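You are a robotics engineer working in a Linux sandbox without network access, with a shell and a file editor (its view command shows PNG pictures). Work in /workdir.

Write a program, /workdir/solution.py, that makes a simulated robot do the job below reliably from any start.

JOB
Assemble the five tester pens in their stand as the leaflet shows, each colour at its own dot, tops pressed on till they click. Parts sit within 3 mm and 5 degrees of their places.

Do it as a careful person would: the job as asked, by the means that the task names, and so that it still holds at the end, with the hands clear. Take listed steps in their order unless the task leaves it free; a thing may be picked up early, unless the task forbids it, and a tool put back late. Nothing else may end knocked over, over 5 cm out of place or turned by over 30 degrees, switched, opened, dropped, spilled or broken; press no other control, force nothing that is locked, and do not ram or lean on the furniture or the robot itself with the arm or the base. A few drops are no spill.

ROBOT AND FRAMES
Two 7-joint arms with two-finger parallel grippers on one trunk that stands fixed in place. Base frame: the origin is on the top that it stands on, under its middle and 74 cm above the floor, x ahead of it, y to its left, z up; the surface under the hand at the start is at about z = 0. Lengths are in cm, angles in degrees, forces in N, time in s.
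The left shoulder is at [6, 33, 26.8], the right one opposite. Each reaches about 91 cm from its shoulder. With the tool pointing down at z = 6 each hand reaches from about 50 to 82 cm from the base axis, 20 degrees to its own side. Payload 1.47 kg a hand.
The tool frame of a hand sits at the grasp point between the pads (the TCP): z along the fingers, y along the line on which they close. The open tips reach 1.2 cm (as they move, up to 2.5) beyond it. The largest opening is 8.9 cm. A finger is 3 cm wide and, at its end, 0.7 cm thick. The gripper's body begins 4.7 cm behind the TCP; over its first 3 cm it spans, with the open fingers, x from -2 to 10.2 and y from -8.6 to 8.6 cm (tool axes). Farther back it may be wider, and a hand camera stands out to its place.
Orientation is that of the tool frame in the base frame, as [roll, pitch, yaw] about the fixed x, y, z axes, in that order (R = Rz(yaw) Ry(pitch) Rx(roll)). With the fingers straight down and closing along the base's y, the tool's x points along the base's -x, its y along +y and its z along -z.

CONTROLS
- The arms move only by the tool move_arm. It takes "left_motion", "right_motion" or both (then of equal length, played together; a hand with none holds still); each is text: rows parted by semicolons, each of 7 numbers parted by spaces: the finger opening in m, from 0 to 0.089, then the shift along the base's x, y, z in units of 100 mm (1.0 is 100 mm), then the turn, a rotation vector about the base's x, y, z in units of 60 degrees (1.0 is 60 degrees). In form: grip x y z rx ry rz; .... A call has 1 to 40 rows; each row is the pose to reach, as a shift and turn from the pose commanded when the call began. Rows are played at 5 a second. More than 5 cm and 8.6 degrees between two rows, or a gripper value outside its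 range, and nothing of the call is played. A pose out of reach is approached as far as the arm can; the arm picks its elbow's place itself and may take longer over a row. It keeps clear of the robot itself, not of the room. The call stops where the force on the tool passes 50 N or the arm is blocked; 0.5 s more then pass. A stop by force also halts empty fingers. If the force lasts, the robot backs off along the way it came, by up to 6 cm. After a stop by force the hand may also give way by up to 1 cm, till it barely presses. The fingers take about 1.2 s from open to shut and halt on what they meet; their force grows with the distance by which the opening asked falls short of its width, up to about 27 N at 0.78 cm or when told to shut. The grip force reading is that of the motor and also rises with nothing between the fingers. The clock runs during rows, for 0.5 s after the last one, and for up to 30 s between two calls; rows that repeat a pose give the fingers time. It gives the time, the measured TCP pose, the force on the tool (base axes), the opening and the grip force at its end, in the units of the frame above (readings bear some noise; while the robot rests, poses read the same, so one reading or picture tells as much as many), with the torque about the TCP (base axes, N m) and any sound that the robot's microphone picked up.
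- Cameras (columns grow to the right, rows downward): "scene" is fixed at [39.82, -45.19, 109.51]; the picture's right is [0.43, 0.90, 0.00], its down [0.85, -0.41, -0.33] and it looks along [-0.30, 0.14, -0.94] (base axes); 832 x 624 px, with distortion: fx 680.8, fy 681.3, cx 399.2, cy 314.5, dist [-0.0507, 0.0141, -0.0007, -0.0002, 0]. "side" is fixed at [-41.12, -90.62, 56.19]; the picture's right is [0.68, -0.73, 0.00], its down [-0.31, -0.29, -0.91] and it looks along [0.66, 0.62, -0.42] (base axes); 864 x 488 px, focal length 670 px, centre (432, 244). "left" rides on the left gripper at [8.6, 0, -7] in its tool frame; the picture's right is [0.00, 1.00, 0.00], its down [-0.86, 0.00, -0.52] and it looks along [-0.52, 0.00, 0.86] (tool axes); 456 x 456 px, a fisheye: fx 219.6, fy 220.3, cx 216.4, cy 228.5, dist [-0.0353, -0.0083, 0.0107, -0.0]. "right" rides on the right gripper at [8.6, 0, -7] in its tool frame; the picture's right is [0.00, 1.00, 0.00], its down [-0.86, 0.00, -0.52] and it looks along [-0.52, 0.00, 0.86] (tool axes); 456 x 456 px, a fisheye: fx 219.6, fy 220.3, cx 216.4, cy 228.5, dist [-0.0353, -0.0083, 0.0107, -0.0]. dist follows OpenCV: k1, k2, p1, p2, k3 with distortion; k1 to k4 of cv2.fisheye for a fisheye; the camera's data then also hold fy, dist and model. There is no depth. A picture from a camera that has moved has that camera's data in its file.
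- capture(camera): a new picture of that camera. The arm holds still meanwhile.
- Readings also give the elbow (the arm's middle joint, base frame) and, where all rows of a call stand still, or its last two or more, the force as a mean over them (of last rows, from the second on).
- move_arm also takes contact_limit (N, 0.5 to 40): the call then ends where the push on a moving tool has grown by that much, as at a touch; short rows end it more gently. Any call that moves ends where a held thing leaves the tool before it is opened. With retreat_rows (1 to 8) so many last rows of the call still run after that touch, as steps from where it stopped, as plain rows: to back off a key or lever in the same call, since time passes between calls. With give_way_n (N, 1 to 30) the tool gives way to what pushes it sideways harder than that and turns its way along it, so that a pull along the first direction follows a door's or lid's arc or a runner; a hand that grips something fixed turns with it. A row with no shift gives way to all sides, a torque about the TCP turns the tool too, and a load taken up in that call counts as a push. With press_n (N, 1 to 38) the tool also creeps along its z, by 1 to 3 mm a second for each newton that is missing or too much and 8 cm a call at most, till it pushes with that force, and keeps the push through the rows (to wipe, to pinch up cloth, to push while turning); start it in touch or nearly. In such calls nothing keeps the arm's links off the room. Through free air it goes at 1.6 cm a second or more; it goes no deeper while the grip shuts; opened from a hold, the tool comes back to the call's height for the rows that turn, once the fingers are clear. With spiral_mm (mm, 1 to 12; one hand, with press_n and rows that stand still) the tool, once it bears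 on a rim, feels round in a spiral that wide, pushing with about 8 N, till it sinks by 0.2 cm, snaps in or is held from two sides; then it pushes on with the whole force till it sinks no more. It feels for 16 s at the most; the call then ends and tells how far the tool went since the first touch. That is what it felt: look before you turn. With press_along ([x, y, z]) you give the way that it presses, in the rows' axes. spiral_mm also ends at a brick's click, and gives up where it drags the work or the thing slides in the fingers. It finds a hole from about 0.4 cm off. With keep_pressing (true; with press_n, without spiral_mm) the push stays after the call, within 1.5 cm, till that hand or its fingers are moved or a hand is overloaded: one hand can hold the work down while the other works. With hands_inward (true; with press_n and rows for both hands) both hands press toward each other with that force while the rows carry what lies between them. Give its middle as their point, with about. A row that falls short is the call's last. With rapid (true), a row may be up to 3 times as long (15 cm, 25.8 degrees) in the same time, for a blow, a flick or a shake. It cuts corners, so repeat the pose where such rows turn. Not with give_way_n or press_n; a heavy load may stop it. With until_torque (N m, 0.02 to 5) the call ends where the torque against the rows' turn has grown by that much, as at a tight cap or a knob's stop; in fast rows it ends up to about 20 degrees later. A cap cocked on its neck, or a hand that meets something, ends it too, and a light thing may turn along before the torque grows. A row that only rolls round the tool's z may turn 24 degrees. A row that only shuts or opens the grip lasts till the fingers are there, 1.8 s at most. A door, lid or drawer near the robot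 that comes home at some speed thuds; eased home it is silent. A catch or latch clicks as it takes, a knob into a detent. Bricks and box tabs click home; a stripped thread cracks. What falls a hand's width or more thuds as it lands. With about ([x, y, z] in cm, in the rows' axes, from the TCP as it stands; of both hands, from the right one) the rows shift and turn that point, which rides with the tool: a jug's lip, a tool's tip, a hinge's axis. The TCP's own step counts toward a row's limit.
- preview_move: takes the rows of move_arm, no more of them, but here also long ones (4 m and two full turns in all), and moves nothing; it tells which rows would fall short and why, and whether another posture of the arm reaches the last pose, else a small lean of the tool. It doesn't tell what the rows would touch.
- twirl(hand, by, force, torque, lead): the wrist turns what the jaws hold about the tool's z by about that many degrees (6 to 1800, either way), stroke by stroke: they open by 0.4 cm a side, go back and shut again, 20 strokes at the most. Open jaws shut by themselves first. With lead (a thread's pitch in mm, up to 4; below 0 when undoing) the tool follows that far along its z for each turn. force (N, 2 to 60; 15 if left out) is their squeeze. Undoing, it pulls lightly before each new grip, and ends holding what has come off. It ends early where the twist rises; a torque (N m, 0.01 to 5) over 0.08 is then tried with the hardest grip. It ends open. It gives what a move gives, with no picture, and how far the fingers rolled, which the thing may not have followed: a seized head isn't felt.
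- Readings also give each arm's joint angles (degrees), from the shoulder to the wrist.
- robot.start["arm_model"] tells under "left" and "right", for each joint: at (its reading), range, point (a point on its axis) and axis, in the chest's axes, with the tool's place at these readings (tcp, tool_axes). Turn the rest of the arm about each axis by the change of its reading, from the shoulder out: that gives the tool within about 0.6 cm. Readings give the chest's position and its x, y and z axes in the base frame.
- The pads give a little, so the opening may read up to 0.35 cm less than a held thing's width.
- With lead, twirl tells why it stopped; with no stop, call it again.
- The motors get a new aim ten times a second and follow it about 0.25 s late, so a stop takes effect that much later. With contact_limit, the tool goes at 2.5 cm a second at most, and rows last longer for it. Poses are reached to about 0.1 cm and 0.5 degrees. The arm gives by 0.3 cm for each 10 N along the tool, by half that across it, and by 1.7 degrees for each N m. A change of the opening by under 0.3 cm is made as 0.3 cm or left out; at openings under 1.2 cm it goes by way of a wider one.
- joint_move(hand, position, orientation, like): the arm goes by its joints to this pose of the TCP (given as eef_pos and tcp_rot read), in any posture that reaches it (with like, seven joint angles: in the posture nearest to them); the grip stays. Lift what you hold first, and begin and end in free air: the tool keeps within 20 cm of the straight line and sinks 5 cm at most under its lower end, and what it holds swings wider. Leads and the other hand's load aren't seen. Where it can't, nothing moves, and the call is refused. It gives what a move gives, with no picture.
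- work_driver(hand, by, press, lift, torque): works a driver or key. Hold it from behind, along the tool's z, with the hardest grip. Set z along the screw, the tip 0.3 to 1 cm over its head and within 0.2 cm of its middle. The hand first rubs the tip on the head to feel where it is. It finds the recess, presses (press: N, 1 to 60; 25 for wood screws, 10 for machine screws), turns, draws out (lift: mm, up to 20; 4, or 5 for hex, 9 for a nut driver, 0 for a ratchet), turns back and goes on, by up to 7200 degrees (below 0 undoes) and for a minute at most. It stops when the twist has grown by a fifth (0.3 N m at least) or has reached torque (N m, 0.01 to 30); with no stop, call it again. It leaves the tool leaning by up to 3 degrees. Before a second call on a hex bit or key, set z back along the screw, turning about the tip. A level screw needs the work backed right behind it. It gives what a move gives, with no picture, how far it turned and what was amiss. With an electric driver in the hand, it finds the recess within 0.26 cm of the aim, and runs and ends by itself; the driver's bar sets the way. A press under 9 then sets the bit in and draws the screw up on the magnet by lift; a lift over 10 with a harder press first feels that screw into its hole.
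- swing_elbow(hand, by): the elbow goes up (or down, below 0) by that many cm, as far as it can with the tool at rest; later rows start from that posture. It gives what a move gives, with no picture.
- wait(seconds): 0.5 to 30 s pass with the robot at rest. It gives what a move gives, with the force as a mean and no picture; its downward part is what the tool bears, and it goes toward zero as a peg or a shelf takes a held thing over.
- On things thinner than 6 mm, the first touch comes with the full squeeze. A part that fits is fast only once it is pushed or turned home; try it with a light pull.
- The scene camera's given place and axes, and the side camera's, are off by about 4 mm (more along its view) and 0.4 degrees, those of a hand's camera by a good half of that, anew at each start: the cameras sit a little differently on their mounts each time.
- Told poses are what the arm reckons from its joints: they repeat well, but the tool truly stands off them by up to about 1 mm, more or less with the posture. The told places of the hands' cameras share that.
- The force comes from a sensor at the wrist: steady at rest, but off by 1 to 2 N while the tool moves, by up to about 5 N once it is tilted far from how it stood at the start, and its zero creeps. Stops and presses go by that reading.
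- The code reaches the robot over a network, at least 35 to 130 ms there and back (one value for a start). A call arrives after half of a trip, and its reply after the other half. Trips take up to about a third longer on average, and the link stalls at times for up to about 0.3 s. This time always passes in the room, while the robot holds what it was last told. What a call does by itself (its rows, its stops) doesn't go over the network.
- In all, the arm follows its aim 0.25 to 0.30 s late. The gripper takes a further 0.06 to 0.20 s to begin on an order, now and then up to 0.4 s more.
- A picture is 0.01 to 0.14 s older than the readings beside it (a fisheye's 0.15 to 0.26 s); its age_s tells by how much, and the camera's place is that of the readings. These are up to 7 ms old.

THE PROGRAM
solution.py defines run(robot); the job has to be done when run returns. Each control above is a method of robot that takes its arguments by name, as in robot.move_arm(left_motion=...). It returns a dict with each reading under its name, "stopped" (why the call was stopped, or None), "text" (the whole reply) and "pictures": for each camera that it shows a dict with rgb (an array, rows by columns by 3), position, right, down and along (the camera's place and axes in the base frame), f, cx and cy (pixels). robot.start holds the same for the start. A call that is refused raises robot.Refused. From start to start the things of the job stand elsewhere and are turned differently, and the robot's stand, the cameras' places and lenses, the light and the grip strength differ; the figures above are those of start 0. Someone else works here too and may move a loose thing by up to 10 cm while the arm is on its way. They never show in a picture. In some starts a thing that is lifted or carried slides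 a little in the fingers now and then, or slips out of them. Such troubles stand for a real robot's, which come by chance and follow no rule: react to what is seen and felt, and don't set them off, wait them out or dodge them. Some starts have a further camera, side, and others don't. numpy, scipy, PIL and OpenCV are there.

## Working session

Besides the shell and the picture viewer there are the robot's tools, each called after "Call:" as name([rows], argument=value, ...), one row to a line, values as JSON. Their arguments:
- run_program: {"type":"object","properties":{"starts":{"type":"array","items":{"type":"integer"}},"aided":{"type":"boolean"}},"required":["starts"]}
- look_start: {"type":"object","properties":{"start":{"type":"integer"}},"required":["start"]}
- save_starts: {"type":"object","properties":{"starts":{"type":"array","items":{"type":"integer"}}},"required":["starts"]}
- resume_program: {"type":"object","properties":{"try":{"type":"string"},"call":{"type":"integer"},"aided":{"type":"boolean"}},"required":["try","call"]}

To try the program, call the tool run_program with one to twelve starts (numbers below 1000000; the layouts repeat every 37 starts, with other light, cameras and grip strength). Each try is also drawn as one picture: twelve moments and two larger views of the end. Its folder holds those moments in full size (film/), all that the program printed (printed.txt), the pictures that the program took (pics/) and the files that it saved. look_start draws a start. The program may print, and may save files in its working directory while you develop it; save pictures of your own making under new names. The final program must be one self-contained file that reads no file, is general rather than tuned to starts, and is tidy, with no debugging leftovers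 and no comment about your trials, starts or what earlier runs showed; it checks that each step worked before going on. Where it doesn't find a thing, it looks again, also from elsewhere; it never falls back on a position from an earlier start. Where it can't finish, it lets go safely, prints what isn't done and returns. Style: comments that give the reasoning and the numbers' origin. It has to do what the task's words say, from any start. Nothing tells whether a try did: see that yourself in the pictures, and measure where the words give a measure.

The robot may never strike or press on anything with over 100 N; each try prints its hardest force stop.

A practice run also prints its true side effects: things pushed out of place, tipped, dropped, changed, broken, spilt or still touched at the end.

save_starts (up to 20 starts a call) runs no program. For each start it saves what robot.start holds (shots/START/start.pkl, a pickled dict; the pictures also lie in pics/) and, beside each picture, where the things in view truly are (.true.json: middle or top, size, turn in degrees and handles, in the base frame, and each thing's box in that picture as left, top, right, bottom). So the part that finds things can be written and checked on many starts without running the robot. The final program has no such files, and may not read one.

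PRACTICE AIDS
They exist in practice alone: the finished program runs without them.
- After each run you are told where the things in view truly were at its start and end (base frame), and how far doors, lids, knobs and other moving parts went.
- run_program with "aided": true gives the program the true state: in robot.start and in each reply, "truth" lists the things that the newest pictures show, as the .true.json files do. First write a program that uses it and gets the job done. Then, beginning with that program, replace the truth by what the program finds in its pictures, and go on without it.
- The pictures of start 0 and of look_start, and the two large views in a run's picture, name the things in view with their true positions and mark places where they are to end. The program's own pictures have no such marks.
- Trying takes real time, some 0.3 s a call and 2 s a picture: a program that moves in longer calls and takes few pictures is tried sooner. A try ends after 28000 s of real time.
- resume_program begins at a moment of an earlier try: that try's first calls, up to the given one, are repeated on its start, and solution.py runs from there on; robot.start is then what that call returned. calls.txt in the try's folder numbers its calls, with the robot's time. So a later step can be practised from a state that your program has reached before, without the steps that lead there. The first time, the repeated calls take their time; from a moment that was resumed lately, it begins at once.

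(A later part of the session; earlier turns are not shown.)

```bash
cd /workdir; cat src/00_head.py src/10_geometry.py src/20_body.py src/40_parts.py src/45_kit.py
```

```text
"""Assembles five tester pens in their stand: all barrels, then all refills, then all tops, each colour at its dot.

Everything is found with the hand cameras, which are first calibrated on the stand's holes and dots; parts are matched
as coloured cylinders. Models of the arms and fingers give each part a hold from which the same hand can stand it in
its place, and one that lies in a corner is first lifted or pushed into the open. Openings are found by feel, tops are
pressed until their click is heard, and the pens are then looked over and stood straight. After a step that fails the
hands are cleared, the part is looked for again and another hold is tried.

Lengths are in cm, angles in degrees and forces in N, in the base frame unless said otherwise.
"""
import collections
import functools
import itertools

import cv2
import numpy as np
from scipy import ndimage
from scipy.optimize import least_squares
from scipy.spatial.transform import Rotation
# ---------------------------------------------------------------- geometry

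UP = np.array([0.0, 0.0, 1.0])


def unit(v):
    v = np.asarray(v, float)
    return v / np.maximum(np.linalg.norm(v, axis=-1, keepdims=True), 1e-12)


def turn(axis, degrees):
    return Rotation.from_rotvec(unit(axis) * np.radians(degrees)).as_matrix()


def heading(degrees):
    return np.stack(np.broadcast_arrays(np.cos(np.radians(degrees)), np.sin(np.radians(degrees)), 0.0), -1)


def bearing(v):
    return np.degrees(np.arctan2(v[1], v[0]))


def tool_axes(z, x):
    """The tool's orientation with the fingers along z and the camera's side toward x."""
    z = unit(z)
    x = unit(np.asarray(x, float) - z * np.dot(x, z))
    return np.column_stack([x, np.cross(z, x), z])


def angle_between(Ra, Rb):
    return np.degrees(Rotation.from_matrix(Ra @ Rb.T).magnitude())


class Box:
    def __init__(self, centre, axes, size):
        self.centre, self.axes, self.half = np.asarray(centre, float), axes, np.asarray(size, float) / 2
        self.bound = np.linalg.norm(self.half)

    def distance(self, points):
        d = np.abs((points - self.centre) @ self.axes) - self.half
        outside = np.maximum(d, 0)
        return np.sqrt(np.einsum('...i,...i', outside, outside)) + np.minimum(d.max(-1), 0)

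    def hides(self, points, eye):
        """Whether the box lies between the eye and each point."""
        start, ray = (eye - self.centre) @ self.axes, (points - eye) @ self.axes + 1e-9
        a, b = (-self.half - start) / ray, (self.half - start) / ray
        enters, leaves = np.minimum(a, b).max(-1), np.maximum(a, b).min(-1)
        return (enters < leaves) & (enters < 1) & (leaves > 0)


class Rod:
    """A cylinder with flat ends from a to b."""

    def __init__(self, a, b, radius):
        a, b = np.asarray(a, float), np.asarray(b, float)
        self.centre, self.axis, self.radius = (a + b) / 2, unit(b - a), radius
        self.half = np.linalg.norm(b - a) / 2
        self.bound = self.half + radius

    def distance(self, points):
        d = points - self.centre
        s = d @ self.axis
        across = np.sqrt(np.maximum(np.einsum('...i,...i', d, d) - s * s, 0)) - self.radius
        along = np.abs(s) - self.half
        return np.hypot(np.maximum(across, 0), np.maximum(along, 0)) + np.minimum(np.maximum(across, along), 0)

    def hides(self, points, eye):
        axes = tool_axes(self.axis, eye - self.centre)
        return Box(self.centre, axes, 2 * np.array([self.radius, self.radius, self.half])).hides(points, eye)


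class Place:
    """A level frame."""

    def __init__(self, origin, yaw):
        self.origin, self.yaw, self.axes = np.asarray(origin, float), yaw, turn(UP, yaw)

    def at(self, points):
        return self.origin + points @ self.axes.T

    def box(self, centre, size):
        return Box(self.at(centre), self.axes, size)

    def moved(self, change):
        return Place(self.origin + change[:3], self.yaw + change[3])

    def grid(self, half_x, half_y, pitch):
        x, y = (np.arange(-round(half / pitch), round(half / pitch) + 1) * pitch for half in (half_x, half_y))
        return self.at(np.stack(np.broadcast_arrays(x[:, None], y, 0), -1))


def ramp(x, low, high):
    return np.clip((x - low) / (high - low), 0, 1)


def clearance(solids, points, radii):
    """The least gap between the solids and each set of balls (sets x balls x 3)."""
    gap = np.full(points.shape[:-1], 99.0)
    for solid in solids:
        gap = np.minimum(gap, solid.distance(points))
    return (gap - radii).min(-1)
# ---------------------------------------------------------------- the robot's body

# Balls that cover the right arm, fitted to its outline in the cameras; the left arm is its mirror image.
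# Each row: link, place from the shoulder with all joints at zero, radius.
ARM_BALLS = np.array([
    (0, 0, 0, -24, 5.5), (0, 0, 0, -18, 4.8), (0, 0, 0, -12, 5.0),
    (1, 0, 0, -6, 5.2), (1, 0, -2.5, 0, 5.5), (1, 0, 3, 0, 5.5),
    (2, 0, 7.5, 0, 5.2), (2, 0, 7.5, 6, 4.8), (2, 0, 3.5, 12, 5.2), (2, 0, -2, 12, 5.2), (2, 0, 0, 17, 5.0),
    (3, 0, 0, 22, 5.0), (3, 5.25, 2.5, 29.3, 5.0), (3, 5.25, -2.5, 29.3, 5.0),
    (4, 5.25, -7, 29.3, 4.6), (4, 2, -7.5, 34, 4.2), (4, -2.5, -7, 38, 4.5), (4, -2.5, 0, 38, 4.8),
    (4, -2.5, 0, 44, 4.6),
    (5, -2.5, 0, 49, 4.6), (5, -2.5, -4, 54, 3.6), (5, -2.5, -7, 58.5, 3.2), (5, -2.5, -6.5, 63.55, 4.2),
    (6, -2.5, -1, 63.55, 4.4), (6, -2.5, 4, 63.55, 4.4), (6, -10.1, 0, 61, 4.5), (6, -10.1, 0, 67, 4.3),
    (7, -10.1, 0, 72, 4.2)])
# The gripper's housing, its connector box, and the camera on its bracket (tool frame: x, y, z, radius).
PALM_BALLS = np.array([
    (0, 0, -6.7, 2.3), (0, 3.2, -6.7, 2.3), (0, -3.2, -6.7, 2.3), (0, 2.3, -10, 3.4), (0, -2.3, -10, 3.4),
    (0, 0, -13.5, 4.3), (-4.2, 1, -10, 2.3), (-4.2, -1, -10, 2.3), (6, 0, -11.3, 1.3), (9.3, 0, -8.2, 2.6)])
# One finger: x, distance outward from its pad, z from its tip, radius. It is 0.7 cm thick at the tip and
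# 1.35 cm from 1.2 cm back. Bare points let the corners come within a millimetre of the work.
FINGER_POINTS = np.array(
    [(x, out, z, 0) for x in np.linspace(-1.5, 1.5, 7) for z, thick in ((0, 0.7), (-0.6, 0.85)) for out in (0, thick)]
    + [(x, out, z, 0) for x in np.linspace(-1.5, 1.5, 5) for out in (0, 1.35) for z in (-1.2, -2.1, -3.0, -3.9)])
KNUCKLE_BALLS = np.array([(0.5, 0.9, -5.0, 1.05), (-0.5, 0.9, -5.0, 1.05), (0, 2.6, -5.6, 1.2), (0, 3.9, -6.8, 1.4)])
FINGER_BALLS = np.array([(x, 0.55, z, 0.95) for x in (-0.8, 0.8) for z in (-0.7, -2.1, -3.5)])
# The camera mast between the arms, with the bracket at its foot and the head on top.
MAST = [Box([1, 0, 6.5], np.eye(3), [19, 11, 13]), Rod([0, 0, 10], [-20, 0, 75], 2.5),
        Box([-14, 0, 78], np.eye(3), [16, 24, 14])]
# The room that the robot itself keeps free of its grippers around each arm's foot (from preview_move).
FEET = [Rod([6, y, -20], [6, y, top], radius) for y in (-33, 33) for top, radius in ((9.5, 8.0), (25, 7.2))]
CAMERA_PLACE, WIDEST = np.array([8.6, 0.0, -7.0]), 8.9


def finger_reach(opening):
    """How far the tips stand beyond the TCP: they swing on 5.5 cm links, from 2.5 cm to 1.2 cm when open."""
    return np.sqrt(5.5 ** 2 - (opening / 2 - 0.9) ** 2) - 3.0


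def both_fingers(shape, opening):
    """The points of both fingers in the tool frame, for one opening or for each of several."""
    one = shape + np.stack(np.broadcast_arrays(0, opening / 2, finger_reach(opening), 0), -1)[..., None, :]
    return np.concatenate([one, one * [1, -1, 1, 1]], -2)


def hand_balls(opening):
    return np.vstack([PALM_BALLS, both_fingers(np.vstack([KNUCKLE_BALLS, FINGER_BALLS]), opening)])


def placed(points, positions, orientations):
    """Points of the tool frame in the base frame, for each of several tool poses."""
    return points[..., :3] @ np.swapaxes(orientations, -1, -2) + positions[..., None, :]


class Arm:
    """Kinematics of one arm, for many postures at once (rows of seven joint angles)."""

    def __init__(self, model, chest):
        R, t, points, axes = np.eye(3), np.zeros(3), [], []
        for axis, point, at in zip(model['axis'], model['point'], model['at']):
            points.append(R @ point + t)
            axes.append(R @ unit(axis))
            back = turn(axis, -at)
            R, t = R @ back, t + R @ (point - back @ point)
        self.points, self.axes = np.array(points) + chest, np.array(axes)
        self.tcp = R @ model['tcp'] + t + chest
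        self.tool = Rotation.from_matrix(R @ np.transpose(model['tool_axes'])).as_matrix()
        self.low, self.high = np.transpose(model['range'])
        self.cross = np.array([np.cross(np.eye(3), axis) for axis in self.axes])
        self.mirror = np.sign(self.axes[0, 2])
        self.link = ARM_BALLS[:, 0].astype(int)
        self.balls = self.points[0] + ARM_BALLS[:, 1:4] * [1, self.mirror, 1]

    def frames(self, q):
        q = np.radians(np.atleast_2d(q))[..., None, None]
        steps = np.eye(3) + np.sin(q) * self.cross + (1 - np.cos(q)) * (self.cross @ self.cross)
        R, t = np.empty((len(q), 8, 3, 3)), np.zeros((len(q), 8, 3))
        R[:, 0] = np.eye(3)
        for i, point in enumerate(self.points):
            R[:, i + 1] = R[:, i] @ steps[:, i]
            t[:, i + 1] = t[:, i] + R[:, i] @ point - R[:, i + 1] @ point
        return R, t

    def pose(self, q):
        R, t = self.frames(q)
        return R[:, 7] @ self.tcp + t[:, 7], R[:, 7] @ self.tool

    def jacobian(self, q):
        """Also the pose. A radian of turn is weighed as 20 cm, the length of the hand."""
        R, t = self.frames(q)
        position = R[:, 7] @ self.tcp + t[:, 7]
        axes = np.einsum('nkij,kj->nki', R[:, :7], self.axes)
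        points = np.einsum('nkij,kj->nki', R[:, :7], self.points) + t[:, :7]
        J = np.concatenate([np.cross(axes, position[:, None] - points), 20 * axes], 2)
        return J, position, R[:, 7] @ self.tool

    def solve(self, positions, orientations, q, steps=30):
        """Damped least squares from the postures q. Gives the postures and which of them reach their pose."""
        q = np.array(np.atleast_2d(q), float)
        for _ in range(steps):
            J, position, R = self.jacobian(q)
            twist = Rotation.from_matrix(orientations @ np.swapaxes(R, 1, 2)).as_rotvec()
            error = np.hstack([positions - position, 20 * twist])
            if np.abs(error).max() < 0.01:
                break
            step = np.degrees(J @ np.linalg.solve(np.swapaxes(J, 1, 2) @ J + np.eye(6), error[..., None]))[..., 0]
            step *= np.minimum(1, 25 / np.maximum(np.abs(step).max(1), 1e-9))[:, None]
            q = np.clip(q + step, self.low, self.high)
        return q, np.linalg.norm(error, axis=1) < 0.06

    def slack(self, q):
        """Degrees left to the nearest joint limit."""
        return np.minimum(q - self.low, self.high - q).min(-1)

    def agility(self, q):
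        """The least speed of the tool per joint speed (cm a radian); it goes to zero at a singular posture."""
        J = self.jacobian(q)[0]
        return np.sqrt(np.maximum(np.linalg.eigvalsh(np.swapaxes(J, 1, 2) @ J)[:, 0], 0))

    def body(self, q, on_tool):
        """Centres and radii of the arm's balls, followed by those that ride on the tool."""
        R, t = self.frames(q)
        arm = np.einsum('nkij,kj->nki', R[:, self.link], self.balls) + t[:, self.link]
        tool = placed(on_tool, R[:, 7] @ self.tcp + t[:, 7], R[:, 7] @ self.tool)
        return np.concatenate([arm, tool], 1), np.concatenate([ARM_BALLS[:, 4], on_tool[:, 3]])

    def own_gap(self, centres, radii):
        """The least gap between links of this arm that can fold against each other, beyond what the robot itself
        insists on: 0.7 cm at the hand and 2.2 cm at the forearm."""
        link = np.concatenate([self.link, np.full(len(radii) - len(self.link), 8)])
        i, j = np.nonzero((link[:, None] <= 2) & (link >= 5) | (link[:, None] <= 4) & (link == 8))
        least = radii[i] + radii[j] + np.where(link[j] == 8, 0.7, 2.2)
        return (np.linalg.norm(centres[:, i] - centres[:, j], axis=-1) - least).min(-1)
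# ---------------------------------------------------------------- the parts

COLOURS = ('black', 'blue', 'red', 'green', 'orange')
# Each part as cylinders (from, to, radius) along its axis, counted from the end that points down in the pen.
# The last one is white or clear, the others have the pen's colour. All sizes are measured in rectified pictures.
SHAPES = {'barrel': ((0, 1.0, 0.35), (1.0, 2.0, 0.48), (2.0, 5.7, 0.62), (5.7, 11.8, 0.58)),
          'refill': ((0.6, 9.0, 0.23), (9.0, 10.5, 0.3)),
          'top': ((0, 0.8, 0.4), (0.8, 2.8, 0.65), (2.8, 3.6, 0.43))}


class Part:
    def __init__(self, kind, colour, tip, axis):
        self.kind, self.colour, self.tip, self.axis = kind, colour, np.asarray(tip, float), unit(axis)
        self.length, self.radius = SHAPES[kind][-1][1], max(r for _, _, r in SHAPES[kind])

    key = property(lambda self: (self.kind, self.colour))
    name = property(lambda self: '%s %s' % (self.colour, self.kind))
    centre = property(lambda self: self.at(self.length / 2))
    upright = property(lambda self: self.axis[2] > 0.9)

    def at(self, along):
        return self.tip + np.multiply.outer(along, self.axis)

    def placed(self, tip, axis):
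        return Part(self.kind, self.colour, tip, axis)

    def in_tool(self, position, R):
        return self.placed((self.tip - position) @ R, self.axis @ R)

    def in_room(self, position, R):
        return self.placed(position + R @ self.tip, R @ self.axis)

    def moved(self, change, pivot, axes=np.eye(3)):
        """Shifted, and turned about the pivot, by six figures (cm and degrees) in the given axes."""
        R = Rotation.from_rotvec(axes @ change[3:], degrees=True).as_matrix()
        return self.placed(pivot + R @ (self.tip - pivot) + axes @ change[:3], R @ self.axis)

    def solids(self):
        return [Rod(self.at(a), self.at(b), r) for a, b, r in SHAPES[self.kind]]

    def outline(self):
        """Points round a lying part as it is seen from above, counted from its middle."""
        aside = unit(np.cross(UP, self.axis))
        return np.array([self.at(s) + k * r * aside for a, b, r in SHAPES[self.kind] for s in np.linspace(a, b, 5)
                         for k in (-1, 1)]) - self.centre

    def balls(self):
        along = np.linspace(0.3, self.length - 0.3, int(self.length) + 2)
        return np.column_stack([self.at(along), np.full(len(along), self.radius + 0.1)])
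# ---------------------------------------------------------------- the kit

# The stand, from the middle of its top: five holes and, 2.8 cm beside them, five coloured dots.
ROW = np.arange(2, -3, -1) * 4.2
HOLES, DOTS = (np.array([(x, y, 0) for y in ROW]) for x in (0.8, -2.0))
DISCS, DISC_RADIUS = np.vstack([HOLES, DOTS]), 0.67
STAND = np.array([7.0, 23.0, 5.0])
# The board, from the middle of its top, with the wooden pieces on it (middle, size): the tops' rack, the refills'
# block and the barrels' two rails.
BOARD = np.array([18.0, 77.0, 0.9])
WOOD = (((-4.25, -26, 0.8), (3.5, 21, 1.6)), ((3.75, -26, 2.1), (3.5, 21, 4.2)),
        ((-3.0, 26, 0.8), (1.2, 21, 1.6)), ((3.5, 26, 0.8), (1.2, 21, 1.6)))
# Where the middle one of five parts is kept on the board: its tip and its axis.
KEPT = {'barrel': ((-5.8, 26, 1.8), (1, 0, 0)), 'refill': ((3.75, -26, 0.4), UP), 'top': ((-4.25, -26, 0.8), UP)}
# Height over the stand's top of each fitted part's tip, and of the rim that it goes through.
SEAT = {'barrel': -4.4, 'refill': -4.3, 'top': 6.6}
RIM = {'barrel': 0.0, 'refill': 7.4, 'top': 7.4}


class Surroundings:
    """What may stand around the free zones: nothing steeper than 2 in 1, nor higher than the leaflet (27 cm)."""

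    def __init__(self, *zones):
        self.zones = [Rod([6, y, -200], [6, y, 200], 16) for y in (-33, 33)] + list(zones)

    def outside(self, points):
        return np.min([zone.distance(points) for zone in self.zones], 0)

    def distance(self, points):
        return np.maximum(points[..., 2] - 27, (points[..., 2] - 2 * self.outside(points)) / np.sqrt(5))

    def admit(self, point):
        """Where a part is seen lying in the open, there is room for the fingers too."""
        if self.outside(point) > -3:
            self.zones.append(Rod(point - 200 * UP, point + 200 * UP, 4))


def wall(direction, distance):
    """Everything beyond that distance along a level direction."""
    return Box(np.multiply(direction, distance + 100), tool_axes(UP, direction), [200, 600, 600])


def room_around(board):
    """The arms stay low only over the board and toward the robot, as the leaflet stands 1.5 cm behind it and other
    work beside it. They also keep from the wall behind the table and from the doorway beyond its left end."""
    x, y, _ = board.origin
    return [Surroundings(board.box([-39.7, 0, 0], [100, 99, 400])), wall([1, 0, 0], x + 36), wall([0, 1, 0], 62),
            Box([x + 46, y + 111, 0], np.eye(3), [100, 100, 400])]


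class Kit:
    """Where the board and the stand are. `order` names the colour of each dot."""

    def __init__(self, board, stand, order):
        self.board, self.stand, self.order = board, stand, order

    table = property(lambda self: Box((self.board.origin[2] - BOARD[2] - 5) * UP, np.eye(3), [400, 400, 10]))
    plate = property(lambda self: self.board.box(-BOARD[2] / 2 * UP, BOARD))
    holder = property(lambda self: self.stand.box(-STAND[2] / 2 * UP, STAND))
    wood = property(lambda self: [self.board.box(*piece) for piece in WOOD])
    walls = property(lambda self: [self.holder] + self.wood)
    solids = property(lambda self: [self.table, self.plate] + self.walls)

    def hole(self, colour):
        return self.stand.at(HOLES[self.order.index(colour)])

    def fitted(self, kind, colour):
        return Part(kind, colour, self.hole(colour) + SEAT[kind] * UP, UP)

    def slots(self, kind, colour):
        tip, axis = KEPT[kind]
        return [Part(kind, colour, self.board.at(np.add(tip, [0, y, 0])), self.board.axes @ axis) for y in ROW]

    def spots(self):
        """Flat places to lay a part on: on the table at the board's ends and on the robot's side, and between the
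        emptied rails."""
        ends = (-11, 42.5), (-3, 42.5), (1, 46.5), (5, 42.5)
        spots = self.board.at(np.array([(x, side * y, 0) for x, y in ends for side in (-1, 1)]
                                       + [(-13.5, y, 0) for y in range(-32, 33, 16)] + [(0.25, 22, 0), (0.25, 30, 0)]))
        return spots[clearance(FEET + MAST, spots[:, None], 0) > 8]

    def floor(self, points):
        """The height of what a lying part rests on at these points; on the rails that is their notches."""
        height = np.full(points.shape[:-1], self.board.origin[2] - BOARD[2])
        for box, notch in zip([self.plate] + self.walls, (0, 0, 0, 0, 0.4, 0.4)):
            over = (np.abs((points - box.centre) @ box.axes) < box.half)[..., :2].all(-1)
            height = np.where(over, np.maximum(height, box.centre[2] + box.half[2] - notch), height)
        return height

    def lying(self, kind, colour, middle, yaw):
        """The part as it comes to rest there: at the slope that brings its middle lowest."""
        part = Part(kind, colour, middle, heading(yaw))
        along, radius = np.array([(s, r) for a, b, r in SHAPES[kind] for s in np.linspace(a + 0.15, b - 0.15, 7)]).T
        along -= part.length / 2
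        slopes = np.radians(np.arange(-30, 31))[:, None]
        # A step too high to lean on is a wall, and the part's end only seems to be over it.
        floor, level = self.floor(part.at(along)), self.floor(part.tip)
        floor[floor > level + 0.3 * part.length] = level
        heights = (floor + radius * np.cos(slopes) - along * np.sin(slopes)).max(1)
        best = np.argmin(heights + 0.02 * np.abs(slopes[:, 0]))
        axis = part.axis * np.cos(slopes[best]) + UP * np.sin(slopes[best])
        return part.placed([*middle[:2], heights[best]] - axis * part.length / 2, axis)
```

```bash
cd /workdir; cat src/70_bench.py src/85_job.py src/90_run.py
```

```text
# ---------------------------------------------------------------- knowing where things are

# Until the kit is found the arms keep high, and within the room that they start in.
UNSEEN_ROOM = [Surroundings(), wall([1, 0, 0], 55), Box([68, 92, 0], np.eye(3), [100, 100, 400]), wall([0, 1, 0], 62)]
# Places along the board over which the right and the left hand look.
BOARD_ENDS = (-17, -27, -38), (21, 31)
PARTS = list(itertools.product(SHAPES, COLOURS))


def pen(colour):
    return [(kind, colour) for kind in SHAPES]


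class Bench:
    """The kit and the parts as last seen, and the looking that keeps them up to date. Parts go by (kind, colour).
    `unsure` are those to look at closely before reaching for them, `upright` the pens that were stood straight,
    and `doubtful` says that the whole board needs another look."""

    def __init__(self, robot):
        readings = dict(robot.start)
        self.hands = left, right = [Hand(robot, side, readings) for side in ('left', 'right')]
        left.other, right.other = right, left
        self.kit, self.room, self.stand_on_board, self.doubtful = None, UNSEEN_ROOM, None, False
        self.board_home, self.parts, self.last_seen, self.setbacks = None, {}, {}, collections.Counter()
        self.fitted, self.unsure, self.upright = set(), set(), set()

    def things(self, *but):
        """What stands on the board and the table, without the given parts."""
        return self.kit.walls + [solid for key, part in self.parts.items() if key not in but for solid in part.solids()]

    def obstacles(self, *but):
        return self.room + ([self.kit.table, self.kit.plate] + self.things(*but) if self.kit else [])

    def around(self, part, *but):
        """The obstacles for fingers at this part. What it lies on counts as 0.35 cm lower, as that height is well
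        known and the fingertips have to come close to it."""
        floor = 0 if part.upright else part.centre[2] - part.radius + 0.2
        return [Box(solid.centre - 0.35 * UP, solid.axes, 2 * solid.half)
                if isinstance(solid, Box) and solid.centre[2] + solid.half[2] < floor else solid
                for solid in self.obstacles(*but)]

    def lying_near(self, point, reach):
        return [key for key, part in self.parts.items()
                if not part.upright and np.linalg.norm((part.centre - point)[:2]) < reach]

    def go(self, hand, q):
        """One arm works at a time, while the other rests."""
        if not hand.other.parked:
            hand.other.travel(Hand.REST, self.obstacles())
        hand.travel(q, self.obstacles())

    def look_at(self, points, distance, direction=-UP, hands=None, unlike=()):
        """A view of the points along about that direction, if possible with the hand that is at work and with the
        tool turned unlike the given orientations. They show clear of the fingers, above the picture's middle."""
        points, sight = np.atleast_2d(points), tool_axes([-0.3, 0, 0.95], [1, 0, 0])
        swerves = [np.zeros(3)], [0.35 * heading(a) for a in range(0, 360, 90)]
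        for hand, swerve in itertools.product(hands or sorted(self.hands, key=lambda hand: hand.parked), swerves):
            directions = np.repeat(unit(unit(direction) + swerve), 24, 0)
            R = np.array([tool_axes(d, heading(15 * k) + 1e-3 * UP) @ sight.T for k, d in enumerate(directions)])
            eyes = points.mean(0) - distance * directions
            q, cost = hand.postures((eyes - R @ CAMERA_PLACE)[:, None], R, hand.shape() + [0, 0, 0, 1.5],
                                    self.obstacles(), 8)
            hidden = np.array([sum(solid.hides(points, eye).sum() for solid in self.kit.walls) if self.kit else 0
                               for eye in eyes])
            novelty = np.array([min([90] + [angle_between(r, u) for u in unlike]) for r in R])
            cost = cost + np.linalg.norm(q - hand.q, axis=-1) / 150 + (hidden - novelty / 30)[:, None]
            if np.isfinite(cost.min()):
                self.go(hand, q[np.unravel_index(cost.argmin(), cost.shape)])
                return [hand.look()]
        return []

    def look_along(self, places):
        return [view for y in places for view in self.look_at(self.kit.board.at(np.array([-0.5, y, 0])), 24)]

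    def find_kit(self, hand):
        views = []
        for x, y in ((28, -14), (28, 4), (20, -26), (20, 14), (36, -6)):
            views += self.look_at(np.array([x, y, 0]), 44, hands=[hand])
            stand = len(views) > 1 and find_stand(views, [28, -5, BOARD[2] + STAND[2]], 28)
            if stand:
                hand.white = stand_white(views, stand)
                board = find_board([view.retuned(hand.mount, hand.white) for view in views], stand)
                if board:
                    self.kit, self.room = Kit(board, stand, None), room_around(board)
                    return
        raise Trouble('the stand and its board are not to be seen')

    def tune(self, hand):
        """Calibrates the hand's camera on the stand, from above and from both ends with the tool turned each time."""
        views, turns = [], []
        for direction in ([0, 0, -1], [0, 0.6, -1], [0, -0.6, -1], [0, 0, -1], [0.4, 0.3, -1], [-0.4, -0.3, -1]):
            views += self.look_at(self.kit.stand.origin + 0.1 * UP, 20, direction, [hand], turns)
            turns.append(hand.R)
            found = len(views) >= 4 and calibrate(views, self.kit.stand)
            if found:
                hand.mount, self.kit.stand = found
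                hand.white = stand_white(views, self.kit.stand)
                return [view.retuned(hand.mount, hand.white) for view in views]
        raise Trouble('the %s camera could not be calibrated' % hand.side)

    def survey(self):
        self.kit, self.room = None, UNSEEN_ROOM
        for hand in self.hands:
            if hand.position[2] < 33:
                hand.shift((33 - hand.position[2]) * UP)
        self.find_kit(self.hands[1])
        # The tall refills have to be avoided before it is known which is which.
        self.parts = {('refill', colour): self.kit.slots('refill', colour)[k] for k, colour in enumerate(COLOURS)}
        above, views, heights = [], [], []
        for hand, end in zip(self.hands[::-1], BOARD_ENDS):
            above += self.tune(hand)
            heights.append(self.kit.stand.origin[2])
            views += self.look_along(end)
        self.kit.board.origin[2] = np.mean(heights) - STAND[2]
        self.kit.order = [COLOURS[k] for k in dot_colours(above, self.kit.stand).argmax(1)]
        if len(set(self.kit.order)) < 5 or refine_board(views + above, self.kit) < 200:
            raise Trouble('the kit does not look as the leaflet shows it')
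        self.board_home, self.stand_on_board = self.kit.board.origin, self.kit.stand
        self.room, self.parts = room_around(self.kit.board), {}
        self.update(views, PARTS)

    def review(self):
        """Looks over the whole board again. It slides at a push of some 5 N, and takes the stand along."""
        self.find_stand_again()
        views = self.look_along(BOARD_ENDS[1][::-1] + (0,) + BOARD_ENDS[0])
        board, before = self.kit.board, self.stand_on_board
        swing = self.kit.stand.yaw - before.yaw
        origin = self.kit.stand.origin + turn(UP, swing) @ (board.origin - before.origin)
        kits = [Kit(guess, self.kit.stand, self.kit.order) for guess in (board, Place(origin, board.yaw + swing))]
        self.kit = max(kits, key=lambda kit: refine_board(views, kit))
        self.update(views, [key for key in PARTS if key not in self.fitted])
        self.stand_on_board, self.doubtful = self.kit.stand, False

    def update(self, views, keys, least=FOUND):
        """Looks for these parts where they were, then in their slots, then anywhere in view. The best matches
        claim their places first, and an unsure part claims none; only a sure match may lie across parts of other
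        colours. A part is forgotten when its place shows bare."""
        aside = self.unsure.union(keys) - self.fitted
        solids, found = self.things(*aside), []
        claims = [part for key, part in self.parts.items() if key not in aside]

        def fits(guesses):
            return [settle(views, part, self.kit, solids) for part in guesses
                    if (likeness(views, part, solids) or 0) > 0.15]

        for key in keys:
            before = self.parts.get(key)
            if not views or before and likeness(views, before, solids) is None:
                continue
            if before:
                self.last_seen[key] = self.parts.pop(key).centre
            own = fits([before] if before else [])
            for guess in (lambda: self.kit.slots(*key), lambda: lying_guesses(views, *key, self.kit)):
                if not any(score > (FOUND if part.upright else SURELY_FOUND) for score, part in own):
                    own += fits(guess())
            found += own
        for score, part in sorted(found, key=lambda match: -match[0]):
            spine = part.at(np.linspace(0.2, 0.8, 7) * part.length)
            taken = [solid for other in claims if score < SURELY_FOUND or other.colour == part.colour
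                     for solid in other.solids()]
            free = clearance(taken + ([] if part.upright else self.kit.walls), spine, 0) > 0
            if score > least and free and part.key not in self.parts:
                self.parts[part.key] = part
                claims.append(part)
                self.room[0].admit(part.centre)
                if part.kind == 'top' and not part.upright:
                    self.unsure.add(part.key)

    def search(self, key):
        """Looks where the part was last and then all along the board and the table before it, from above and from
        both sides. Short of a sure match, the best one of all views is taken. A part that was lost right over its
        own opening may have dropped into that; as a barrel or a top is checked there later, that is tried first."""
        board, views = self.kit.board, []
        near = self.last_seen.get(key, board.at(np.array(KEPT[key[0]][0]))) * [1, 1, 0]
        for lean, rows in ((0, (0, -14)), (0.5, (0,)), (-0.4, (0,))):
            spots = [board.at(np.array([x, y, 0])) for x in rows for y in range(-42, 43, 14)]
            for spot in sorted([near] + spots, key=lambda spot: np.linalg.norm(spot - near)):
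                views += self.look_at(spot + 6 * lean * board.axes[:, 0], 26, lean * board.axes[:, 0] - UP)
                self.update(views[-1:], [key], SURELY_FOUND)
                if key in self.parts:
                    return
        over_opening = np.hypot(*(near - self.kit.hole(key[1]))[:2]) < 1
        self.update(views, [key], SURELY_FOUND if over_opening and key[0] != 'refill' else FOUND)
        if key not in self.parts:
            if over_opening:
                self.parts[key] = self.kit.fitted(*key)
                self.fitted.add(key)
            raise Trouble('the %s %s is not to be seen' % key[::-1])

    def inspect(self, key):
        """Makes sure of a part's place, and after a setback also of how high it lies. Which way round a top lies
        shows reliably only from about 18 cm."""
        for _ in range(3):
            if key not in self.parts:
                self.search(key)
            part = self.parts[key]
            spine = part.at(np.array([0.1, 0.5, 0.9]) * part.length)
            distance, direction = (24, 0.4 * self.kit.board.axes[:, 1] - UP) if part.upright else (18, -UP)
            self.update(self.look_at(spine, distance, direction), [key])
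            if key in self.parts and np.linalg.norm(self.parts[key].centre - part.centre) < 3:
                if self.setbacks[key] >= 1 and not self.parts[key].upright:
                    self.inspect_height(key)
                self.unsure.discard(key)
                return
        raise Trouble('the %s does not show plainly' % part.name)

    def inspect_height(self, key):
        part = self.parts[key]
        spine, aside = part.at(np.array([0.1, 0.5, 0.9]) * part.length), unit(np.cross(UP, part.axis))
        views = self.look_at(spine, 20, 0.5 * aside - UP) + self.look_at(spine, 20, -0.5 * aside - UP)
        if len(views) == 2:
            self.parts[key] = propped(views, part, self.things(key))

    def glance(self, hand, part):
        """The part's exact place as seen from just above it, where the arm's own errors cancel out; None if the
        picture says that it is gone. A thin or standing part scores low from so near."""
        views, solids = [hand.look()], self.things(part.key)
        seen = fit_part(views, part, solids, (0.12, 0.12, 0, 0, 0, 0) if part.upright else (0.2, 0.2, 0, 0, 0, 3))
        score = likeness(views, seen, solids)
        if score is None:
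            return part
        there = score > (0.18 if part.upright or part.kind == 'refill' else 0.42)
        return seen if there and np.linalg.norm(seen.centre - part.centre) < 0.6 else None

    def pen_views(self):
        """Views of the pens from the dots' side and from both ends. Each is set right by the stand that it shows,
        which takes out the arm's own errors."""
        views, known = [], self.kit.stand
        for direction in ([0.7, 0, -1], [0.2, -0.45, -1], [0.2, 0.45, -1]):
            for view in self.look_at(known.origin + 5 * UP, 21, known.axes @ direction):
                stand = self.stand_in(view)
                if self.unmoved(stand):
                    swing = known.axes @ stand.axes.T
                    view.place, view.axes = known.origin + swing @ (view.place - stand.origin), swing @ view.axes
                    views.append(view)
        return views

    def off_seat(self, key, views):
        """How far a fitted part shows off its seat, or None where it doesn't show there."""
        seat, solids = self.kit.fitted(*key), self.things(*pen(key[1]))
        fits = [fit_part(views, seat.placed(seat.tip + rise * UP, UP), solids, (0.3, 0.3, 0.3, 0, 0, 0))
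                for rise in (0, 1.2, 2.4)]
        scores = [likeness(views, fit, solids) or 0 for fit in fits]
        return fits[np.argmax(scores)].tip - seat.tip if max(scores) > 0.4 else None

    def stand_in(self, view):
        solids = self.things()[1:] + [solid for hand in self.hands if hand.held for solid in hand.load.solids()]
        return locate_stand(view, self.kit, self.kit.stand, solids)

    def unmoved(self, stand):
        """Places found by one arm differ by up to 0.25 cm from posture to posture."""
        return stand and np.linalg.norm(stand.at(HOLES) - self.kit.stand.at(HOLES), axis=1).max() < 0.35

    def find_stand_again(self, hands=None):
        """Whether the stand has moved. Its place stays as it is if a view bears it out, else is the mean of three."""
        before, found = self.kit.stand, []
        for direction in ([0.3, 0, -1], [0.3, 0.5, -1], [0.3, -0.5, -1], [0, 0, -1], [0, 0.5, -1], [0, -0.5, -1]):
            for view in self.look_at(before.origin + 0.1 * UP, 26, before.axes @ direction, hands):
                stand = self.stand_in(view) or locate_stand(view, self.kit, find_stand([view], before.origin, 12), ())
                if self.unmoved(stand):
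                    return False
                found += [stand] if stand else []
            if len(found) == 3:
                break
        if not found:
            raise Trouble('the stand is not to be seen')
        self.kit.stand = Place(np.mean([stand.origin for stand in found], 0),
                               bearing(sum(stand.axes[:, 0] for stand in found)))
        self.parts.update({key: self.kit.fitted(*key) for key in self.fitted})
        self.doubtful, self.upright = True, set()
        return True
# ---------------------------------------------------------------- the job

# Where to feel next for an opening that was missed, in steps along the pads (x) and across them (y). The pads centre
# a part across themselves, so most of the doubt lies along them.
PROBES = ((0, 0), (1, 0), (-1, 0), (0.5, 0.85), (-0.5, -0.85), (-0.5, 0.85), (0.5, -0.85), (2, 0), (-2, 0),
          (1.5, 0.85), (-1.5, -0.85), (-1.5, 0.85), (1.5, -0.85), (0, 1.7), (0, -1.7), (3, 0), (-3, 0))
PROBE_STEP = {'barrel': 0.5, 'refill': 0.4, 'top': 0.28}
# Where the fingertips close on a pen without and with its top: the height over the stand, and its width there.
UPPER_END = {'barrel': (6.2, 1.16), 'top': (7.9, 1.3)}
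# A part counts as proud from about half the height by which it can stick: a barrel 2.4 cm, a top 0.8 cm.
PROUD = {'barrel': 1.2, 'top': 0.45}
# A part is given up after so many failed steps, or after so many looks that found it sitting wrong.
PATIENCE, CHECKS = 8, 5


class Job(Handling):
    def __init__(self, robot):
        super().__init__(robot)
        self.clicked, self.confirmed, self.checks = set(), set(), collections.Counter()

    def feel(self, hand, rim, depth, step):
        """Lowers the held part from over the rim. Gives how deep its tip got and whether it touched anything."""
        hand.aim(hand.held.tip, rim + 0.6 * UP)
        reply = hand.shift(-(depth + 0.6) * UP, step=step, contact_limit=2.5)
        self.check_grip(hand)
        return rim[2] - hand.load.tip[2], bool(reply['stopped'])

    def press(self, hand, key, forces):
        """Presses down with rising force until the part clicks home. A top takes about 14 N."""
        for force in forces:
            if 'snap' not in hand.heard:
                hand.shift(np.zeros(3), rest=8, press_n=force, press_along=[0, 0, -1])
        if 'snap' in hand.heard:
            self.clicked.add(key)
        # This takes the load off the arm, which has also given way sideways under it.
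        hand.shift(0.6 * UP)

    def insert(self, hand):
        """Feels for the opening and takes the held part into it."""
        kind, colour = key = hand.held.key
        across = unit(hand.R[:, 1] * [1, 1, 0])
        steps = PROBE_STEP[kind] * np.array([np.cross(UP, across), across])
        for probe in PROBES:
            rim = self.kit.hole(colour) + RIM[kind] * UP + probe @ steps
            if kind == 'barrel':
                if self.feel(hand, rim, DEPTH[kind], 0.4)[0] > 0.9:
                    return
            elif kind == 'refill':
                # Beside the barrel the refill would come down on the stand, 7.4 cm below the rim.
                if self.feel(hand, rim, DEPTH[kind], 0.4)[0] > 8:
                    return
            else:
                depth, touched = self.feel(hand, rim, DEPTH[kind] + 0.6, 0.1)
                if touched and depth > 0.35:
                    self.press(hand, key, (15, 19))
                    # A top that slides between the pads is pushed home later. One that bears the force without
                    # a click is askew, or beside a leaning barrel with its shoulder on the rim.
                    if key in self.clicked or rim[2] - hand.load.tip[2] > depth + 0.2:
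                        return
                    break
            hand.shift((rim[2] + 0.6 - hand.load.tip[2]) * UP, step=1.5)
        self.upright.discard(colour)
        raise Trouble('the %s found no way in' % hand.held.name)

    def carry(self, hand, width):
        """Brings the held part over its place, and gives the tool's pose for it at full depth."""
        return self.visit(easiest(self.fittings(hand, hand.held, width)), 'stand with the ' + hand.held.name)[1]

    def fit(self, key, bound):
        kind, colour = key
        option = self.plan(self.parts[key], square_holds(self.parts[key]), self.on_to_stand, bound)
        if not option:
            return False
        hand, width = option.hand, option.hold.width
        self.take(option)
        goal = self.carry(hand, width)
        if not self.unmoved(self.stand_in(hand.look())):
            self.find_stand_again([hand])
            goal = self.carry(hand, width)
        hand.reach(goal.position + (DEPTH[kind] + 0.6) * UP, goal.R, contact_limit=6)
        self.insert(hand)
        if kind == 'barrel':
            # Its shoulder catches on the hole's edge while it is gripped; it slides home between loosened pads.
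            hand.set_opening(width + 0.3)
        self.let_go(hand, self.kit.fitted(*key), width + 0.8, 7)
        self.fitted.add(key)
        self.unsure.discard(key)
        if kind == 'refill':
            # It hardly shows through the barrel; the depth that it was felt to reach has to do.
            self.confirmed.add(key)
        elif kind == 'top' and key not in self.clicked:
            self.confirm(key)
        return True

    def confirm(self, key):
        """Looks whether all fitted parts of this one's kind sit right. One that stands proud or hasn't clicked is
        pushed home. A pen is stood straight if its top seems off by half of the 0.3 cm allowed; a little more is
        put down to the camera each time that this has been done. Little shows of a barrel in its hole, so where
        the pictures don't tell, the fingers feel for it."""
        keys = [other for other in PARTS if other[0] == key[0] and other in self.fitted]
        self.checks.update(set(keys) - self.confirmed)
        views, top = self.pen_views(), key[0] == 'top'
        if len(views) < 2:
            self.find_stand_again()
            raise Trouble('the pens do not show plainly')
        self.confirmed.difference_update(keys)
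        for key, offset in [(key, self.off_seat(key, views)) for key in keys]:
            proud = offset is not None and (offset[2] > PROUD[key[0]] or top and key not in self.clicked)
            askew = offset is None or top and (proud or np.hypot(*offset[:2]) > 0.11 + 0.04 * self.checks[key])
            if proud:
                self.push_home(key)
            if askew:
                self.straighten(key)
            if not (askew if top else proud):
                self.confirmed.add(key)
        return True

    def from_above(self, colour, height, sides, opening):
        """Brings a hand over a pen, for its fingertips to come straight down to that height over the stand."""
        position = self.kit.hole(colour) + (height + finger_reach(opening)) * UP
        holds = [Hold(None, position, tool_axes(-UP, side), opening, opening, 0) for side in sides]
        return self.visit(easiest(self.options(self.hands, holds, 5, self.obstacles(*pen(colour)))), colour + ' pen')

    def push_home(self, key):
        """Presses a part into its seat with the shut fingertips, for when it stuck or slid between the pads."""
        kind, colour = key
        hand, hold = self.from_above(colour, SEAT[kind] + SHAPES[kind][-1][1] + 2.5, heading(np.arange(4) * 90), 0)
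        hand.heard = ''
        self.lower(hand, hold)
        if hand.shift(-2.8 * UP, step=0.2, contact_limit=2.5)['stopped']:
            self.press(hand, key, (16, 22) if kind == 'top' else (5,))
        hand.shift(5 * UP)

    def straighten(self, key):
        """A barrel may lean by 5 degrees in its hole, 0.8 cm at the rim, and is too clear to see which way.
        Closing the fingers on its rim or its top, across the row and then along it, stands it up."""
        kind, colour = key
        height, width = UPPER_END[kind]
        for side in self.kit.stand.axes.T[1::-1]:
            hand, hold = self.from_above(colour, height, (side, -side), width + 2.1)
            self.lower(hand, hold)
            hand.set_opening(width - 0.4)
            found = hand.width > width - 0.25
            hand.set_opening(width + 1)
            hand.shift(5 * UP)
            if not found:
                if not self.find_stand_again():
                    for record in (self.fitted, self.confirmed, self.clicked):
                        record.discard(key)
                    del self.parts[key]
                    self.last_seen.pop(key, None)
                raise Trouble('the fingers missed the %s %s' % key[::-1])
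        self.upright.add(colour)
        return True

    def recover(self):
        """Gets the hands clear and empty. What a hand holds goes back where it was or else to a free spot; for a top
        that lay, perhaps propped on something, the free spot is better."""
        for hand in self.hands:
            if hand.position[2] < 20:
                hand.shift(min(20 - hand.position[2], HOVER) * UP, contact_limit=8)
            lay = hand.held and hand.held.kind == 'top' and not self.taken.part.upright
            for release in ((self.lay_down, self.put_back) if lay else (self.put_back, self.lay_down)) * 2:
                try:
                    self.check_grip(hand)
                    if hand.held:
                        release(hand)
                except Trouble as trouble:
                    print('Setback:', trouble)

    def pending(self):
        """The parts to fit, or else to check, next: all barrels, then all refills, then all tops, as the leaflet
        has it. The row is filled from its right end, where the barrels' holds leave the least choice."""
        colours = self.kit.order[::-1]
        for kind in SHAPES:
            keys = [(kind, colour) for colour in colours]
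            unchecked = self.fitted - self.confirmed if kind in UPPER_END else ()
            todo = ([key for key in keys if key not in self.fitted and self.setbacks[key] < PATIENCE]
                    or [key for key in keys if key in unchecked and self.checks[key] < CHECKS])
            if todo:
                return sorted(todo, key=lambda key: int(self.setbacks[key]))
            colours = [key[1] for key in keys if key in self.fitted]
        return []

    def steps(self, todo):
        """What could be done next, in order of preference. Parts that can be taken as they lie go first, which
        makes room for the rest."""
        if todo[0] in self.fitted:
            yield self.confirm, todo[0]
        if self.doubtful:
            yield lambda key: self.review() or True, todo[0]
        for key in todo[::-1]:
            if key[0] != 'barrel' and key[1] not in self.upright:
                yield lambda key: self.straighten(('barrel', key[1])), key
        for key in todo:
            if key in self.unsure or key not in self.parts:
                yield lambda key: self.inspect(key) or True, key
        sure_fit, any_fit, sure_move, any_move = (functools.partial(step, bound=bound)
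                                                  for step in (self.fit, self.move_out) for bound in (9, 30))
        near, far = (functools.partial(self.slide_board, within=cm, pushes=n) for cm, n in ((15, 1), (24, 3)))
        # Tops lie about at the start, and other parts after a mishap; only these stand to gain from being moved first.
        # Each part makes its pen taller, so it waits while another one lies at the foot of that pen.
        awkward = [key for key in todo if key not in self.laid_out
                   and (key[0] == 'top' or self.setbacks[key] >= 1 and not self.parts[key].upright)]
        ready = [key for key in todo if set(todo).intersection(self.lying_near(self.kit.hole(key[1]), 7)) <= {key}]
        for step, keys in ((any_fit, [key for key in ready if key not in awkward]), (sure_fit, ready),
                           (sure_move, awkward), (near, awkward), (self.sweep, awkward), (any_fit, ready),
                           (any_move, awkward), (far, awkward), (any_fit, todo), (any_move, todo), (far, todo)):
            yield from ((step, key) for key in keys)

    def advance(self, todo):
        for step, key in self.steps(todo):
            self.aimed, self.prospects = [], {}
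            try:
                if step(key):
                    self.setbacks[key] += 0.25 * (key not in self.fitted and bool(self.aimed))
                    return
            except Trouble as trouble:
                print('Setback:', trouble)
                self.setbacks[key] += 1
                self.shunned += self.aimed
                self.unsure.add(key)
                self.laid_out.discard(key)
                self.recover()
                return
        self.setbacks.update(todo * 2)
        self.unsure.update(todo)

    def work(self):
        for _ in range(3):
            try:
                self.survey()
            except Trouble as trouble:
                print('Setback:', trouble)
            else:
                while self.pending():
                    self.advance(self.pending())
                return

    def leave(self):
        """Opens the fingers low over the table if a part could not be set down, and draws both arms back."""
        for hand in self.hands:
            if hand.held:
                hand.shift(-min(hand.position[2], 24) * UP, step=0.7, contact_limit=2.5)
                self.let_go(hand, hand.load, hand.width + 1, HOVER)
            if not hand.parked:
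                hand.travel(Hand.REST, self.obstacles())
def run(robot):
    job = Job(robot)
    for stage in (job.work, job.leave):
        try:
            stage()
        except Exception as trouble:  # Whatever went wrong, the hands still have to let go and draw back.
            print('Stopped:', trouble)
    missing = ['%s %s' % key[::-1] for key in PARTS if key not in job.confirmed]
    print('Not known to sit right: ' + ', '.join(missing) if missing else 'All five pens are assembled.')
```

```bash
cd /workdir; for s in 213 187; do grep -n "push\|review" runs/053_start$s/printed.txt; grep -n -B4 -A6 "push slide_board" runs/053_start$s/all.txt | cut -c1-260 | head -40; done; cat src/50_holds.py | sed -n 130,178p
```

```text
1:#435 push r [  5.  24. -90. -10.] [-0.   4.6] f 15 c1.8 gone 4.2
2:  #467 review stand [21.29  0.25  5.93] 1.7 board [22.23  0.36  0.89] 1.6
3:#545 push l [  5.5   0.  -90.   10. ] [-0.18  6.4 ] f 4 c3.8 gone 6.4
4:#627 push l [  8.5  14.  -90.   -0.1] [ 0.18 -6.4 ] f 4 c1.9 gone 6.4
5:#643 push l [  5.   24.  -90.   -0.1] [ 0.15 -5.4 ] f 4 c2.2 gone 5.4
1:#539 push r [  8.5  14.  -90.  -18. ] [-0.01  4.6 ] f 15 c1.9 gone 4.3
2:  #571 review stand [20.94  9.08  5.94] 1.5 board [21.91  9.17  0.94] 1.2
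3:#606 push l [  5.5   0.  -90.   10. ] [-0.13  6.4 ] f 4 c2.5 gone 6.4
            break
        balls = shape if opening is None else both_fingers(shape, opening[live])
        points = placed(balls, positions[live] + rise * UP, R[live])
        middle = points.mean((0, 1))
        span = np.linalg.norm(points - middle, axis=-1).max() + balls[..., 3].max()
        near = [solid for solid in solids if solid.distance(middle) < span + 1]
        gaps[live] = np.minimum(gaps[live], clearance(near, points, balls[..., 3]))
        live = live[gaps[live] > LEAST_GAP]
    return gaps


def clear_holds(holds, solids, shifts=(0,)):
    """Those of the holds that keep clear of the solids at each of the shifts, the narrow ones at a higher cost,
    best first."""
    if not holds:
        return []
    positions, *rest = (np.array([getattr(hold, name) for hold in holds])
                        for name in ('position', 'R', 'opening', 'width'))
    gaps = np.min([gripper_gaps(positions + shift, *rest, solids + FEET) for shift in shifts], 0)
    for hold, gap in zip(holds, gaps):
        hold.cost += 8 * max(0, GOOD_GAP - gap) + 0.5 * max(0, 1 - gap)
    return sorted((hold for hold, gap in zip(holds, gaps) if gap > LEAST_GAP), key=lambda hold: hold.cost)


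def by_style(holds):
    styles = {}
    for hold in holds:
        styles.setdefault(hold.style, []).append(hold)
    return list(styles.values())


def standing_holds(held, tip, width):
    """Tool poses that stand the held part (tool frame) upright with its tip there, one for each 6 degrees."""
    part = held.placed(tip, UP)
    own = tool_axes(held.axis, [0, 1, 0])
    turns = [tool_axes(UP, heading(a)) @ own.T for a in range(0, 360, 6)]
    return [Hold(part, tip - R @ held.tip, R, width + 0.8, width, 0) for R in turns]


def lying_holds(held, R, kit, spot, width):
    """Tool poses that lay the held part flat on the spot, tilted as by R, one for each 15 degrees. A part that was
    taken loosely may sit 1.3 cm off along its axis, so it is better if both its ends have that much room."""
    holds = []
    for yaw in range(0, 360, 15):
        part, turned = kit.lying(*held.key, spot, yaw), turn(UP, yaw - bearing(R @ held.axis)) @ R
        cost = 3 * max(0, 0.5 - clearance(kit.walls, part.at(np.array([-1.3, part.length + 1.3])), 0))
        if abs(part.axis[2]) < 0.05:
            holds.append(Hold(part, part.centre - turned @ held.centre, turned, width + 1.0, width, cost, (*spot, yaw)))
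    return holds
```

```bash
cd /workdir; cat t14.py; ls runs | tail -30
```

```text
from tw import *
def mkjob(i,flip=1):
    Sx,Sy,fix,parts=world(i)
    job=Job(Fake(i));job.kit=kit=Kit(Place([Sx+1,Sy,.9],0),Place([Sx,Sy,5.9],0),list(COLOURS));job.room=room_around(kit.board);job.board_home=kit.board.origin
    for h in job.hands: h.readings[h.side+'_joint angles']=Hand.REST.copy()
    job.hands[1].readings['right_joint angles']=Hand.REST+[0,20,0,0,0,0,0]
    for c in COLOURS:
        for k in ('barrel','refill'): job.parts[k,c]=kit.fitted(k,c);job.fitted.add((k,c))
        p=parts['top',c]
        job.parts['top',c]=p if p.upright else kit.lying('top',c,p.centre,bearing(p.axis*flip))
    return job
WAY=[0]
def dry(job):
    log=[]
    def push(option,way,force):
        WAY[0]=way
        log.append('%s %.0f,%.0f c%.1f'%(option.hand.side[0],*way[:2],option.cost));return np.linalg.norm(way)
    job.push=push;return log
if __name__=='__main__':
  for i in [int(a) for a in sys.argv[2:]] or range(int(sys.argv[1]),37,2):
    job=mkjob(i);out=[];t=time.time();log=dry(job);job.upright=set(COLOURS)
    def mk(f,tag):
        def g(k,bound):
            p=job.parts[k]
            r=(tag=='S' or not p.upright) and (job.prospects.clear() or job.plan(p,f(p),job.on_to_stand if tag=='S' else job.on_to_spot,bound))
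            if r:
                if not p.upright and (tag=='L' or k not in job.laid_out): out.append('%s:%s%s%s%.1f/%.0f'%(k[1][:3],tag,'e' if r.hold.width>3 else '','<' if r.hand.side=='left' else '',r.hold.cost,r.effort))
                if tag=='S': job.parts[k]=job.kit.fitted(*k);job.fitted.add(k)
                else: job.laid_out.add(k);e=job.placing(r.hand,r.hold.held,r.hold.R,r.hold.width);job.parts[k]=e.hold.part;out[-1]+='>%.0f'%e.cost
            return bool(r)
        return g
    job.fit,job.move_out=mk(square_holds,'S'),mk(loose_holds,'L')
    for n in range(20):
        job.confirmed=set(job.fitted);todo=job.pending();job.unsure=set()
        if not todo: break
        for step,k in job.steps(todo):
            m=len(log)
            if step(k): break
        else: break
        if len(log)>m:
            out.append('[%s %s %s]'%('SLIDE' if job.doubtful else 'sweep',k[1][:3],log[-1]))
        if job.doubtful:
            job.doubtful=False;d=WAY[0]*(1-.6/np.linalg.norm(WAY[0]));B=job.kit.board;piv=B.at(np.array([0,48,0]));d=d*.88
            a=np.degrees(d[0]/74);T=turn(UP,a);d=d*[0,1,0]
            mv=lambda p:piv+T@(p-piv)+d
            job.kit.board=Place(mv(B.origin),B.yaw+a);job.kit.stand=Place(mv(job.kit.stand.origin),job.kit.stand.yaw+a)
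            job.parts={b:p.placed(mv(p.tip),p.axis) if p.upright else job.kit.lying(*b,mv(p.centre),bearing(T@p.axis)) for b,p in job.parts.items()}
    print(i,*out,'STUCK' if todo else '',*[k[1] for k in todo],'%.0fs'%(time.time()-t),flush=True)
050_start148
050_start150
050_start153
050_start155
050_start160
050_start162
051_start149
051_start151
051_start152
051_start154
051_start156
051_start157
051_start158
051_start159
052_start152
052_start156
052_start158
052_start161
052_start163
052_start164
053_start185
053_start187
053_start192
053_start193
053_start202
053_start204
053_start213
053_start216
053_start217
053_start218
```

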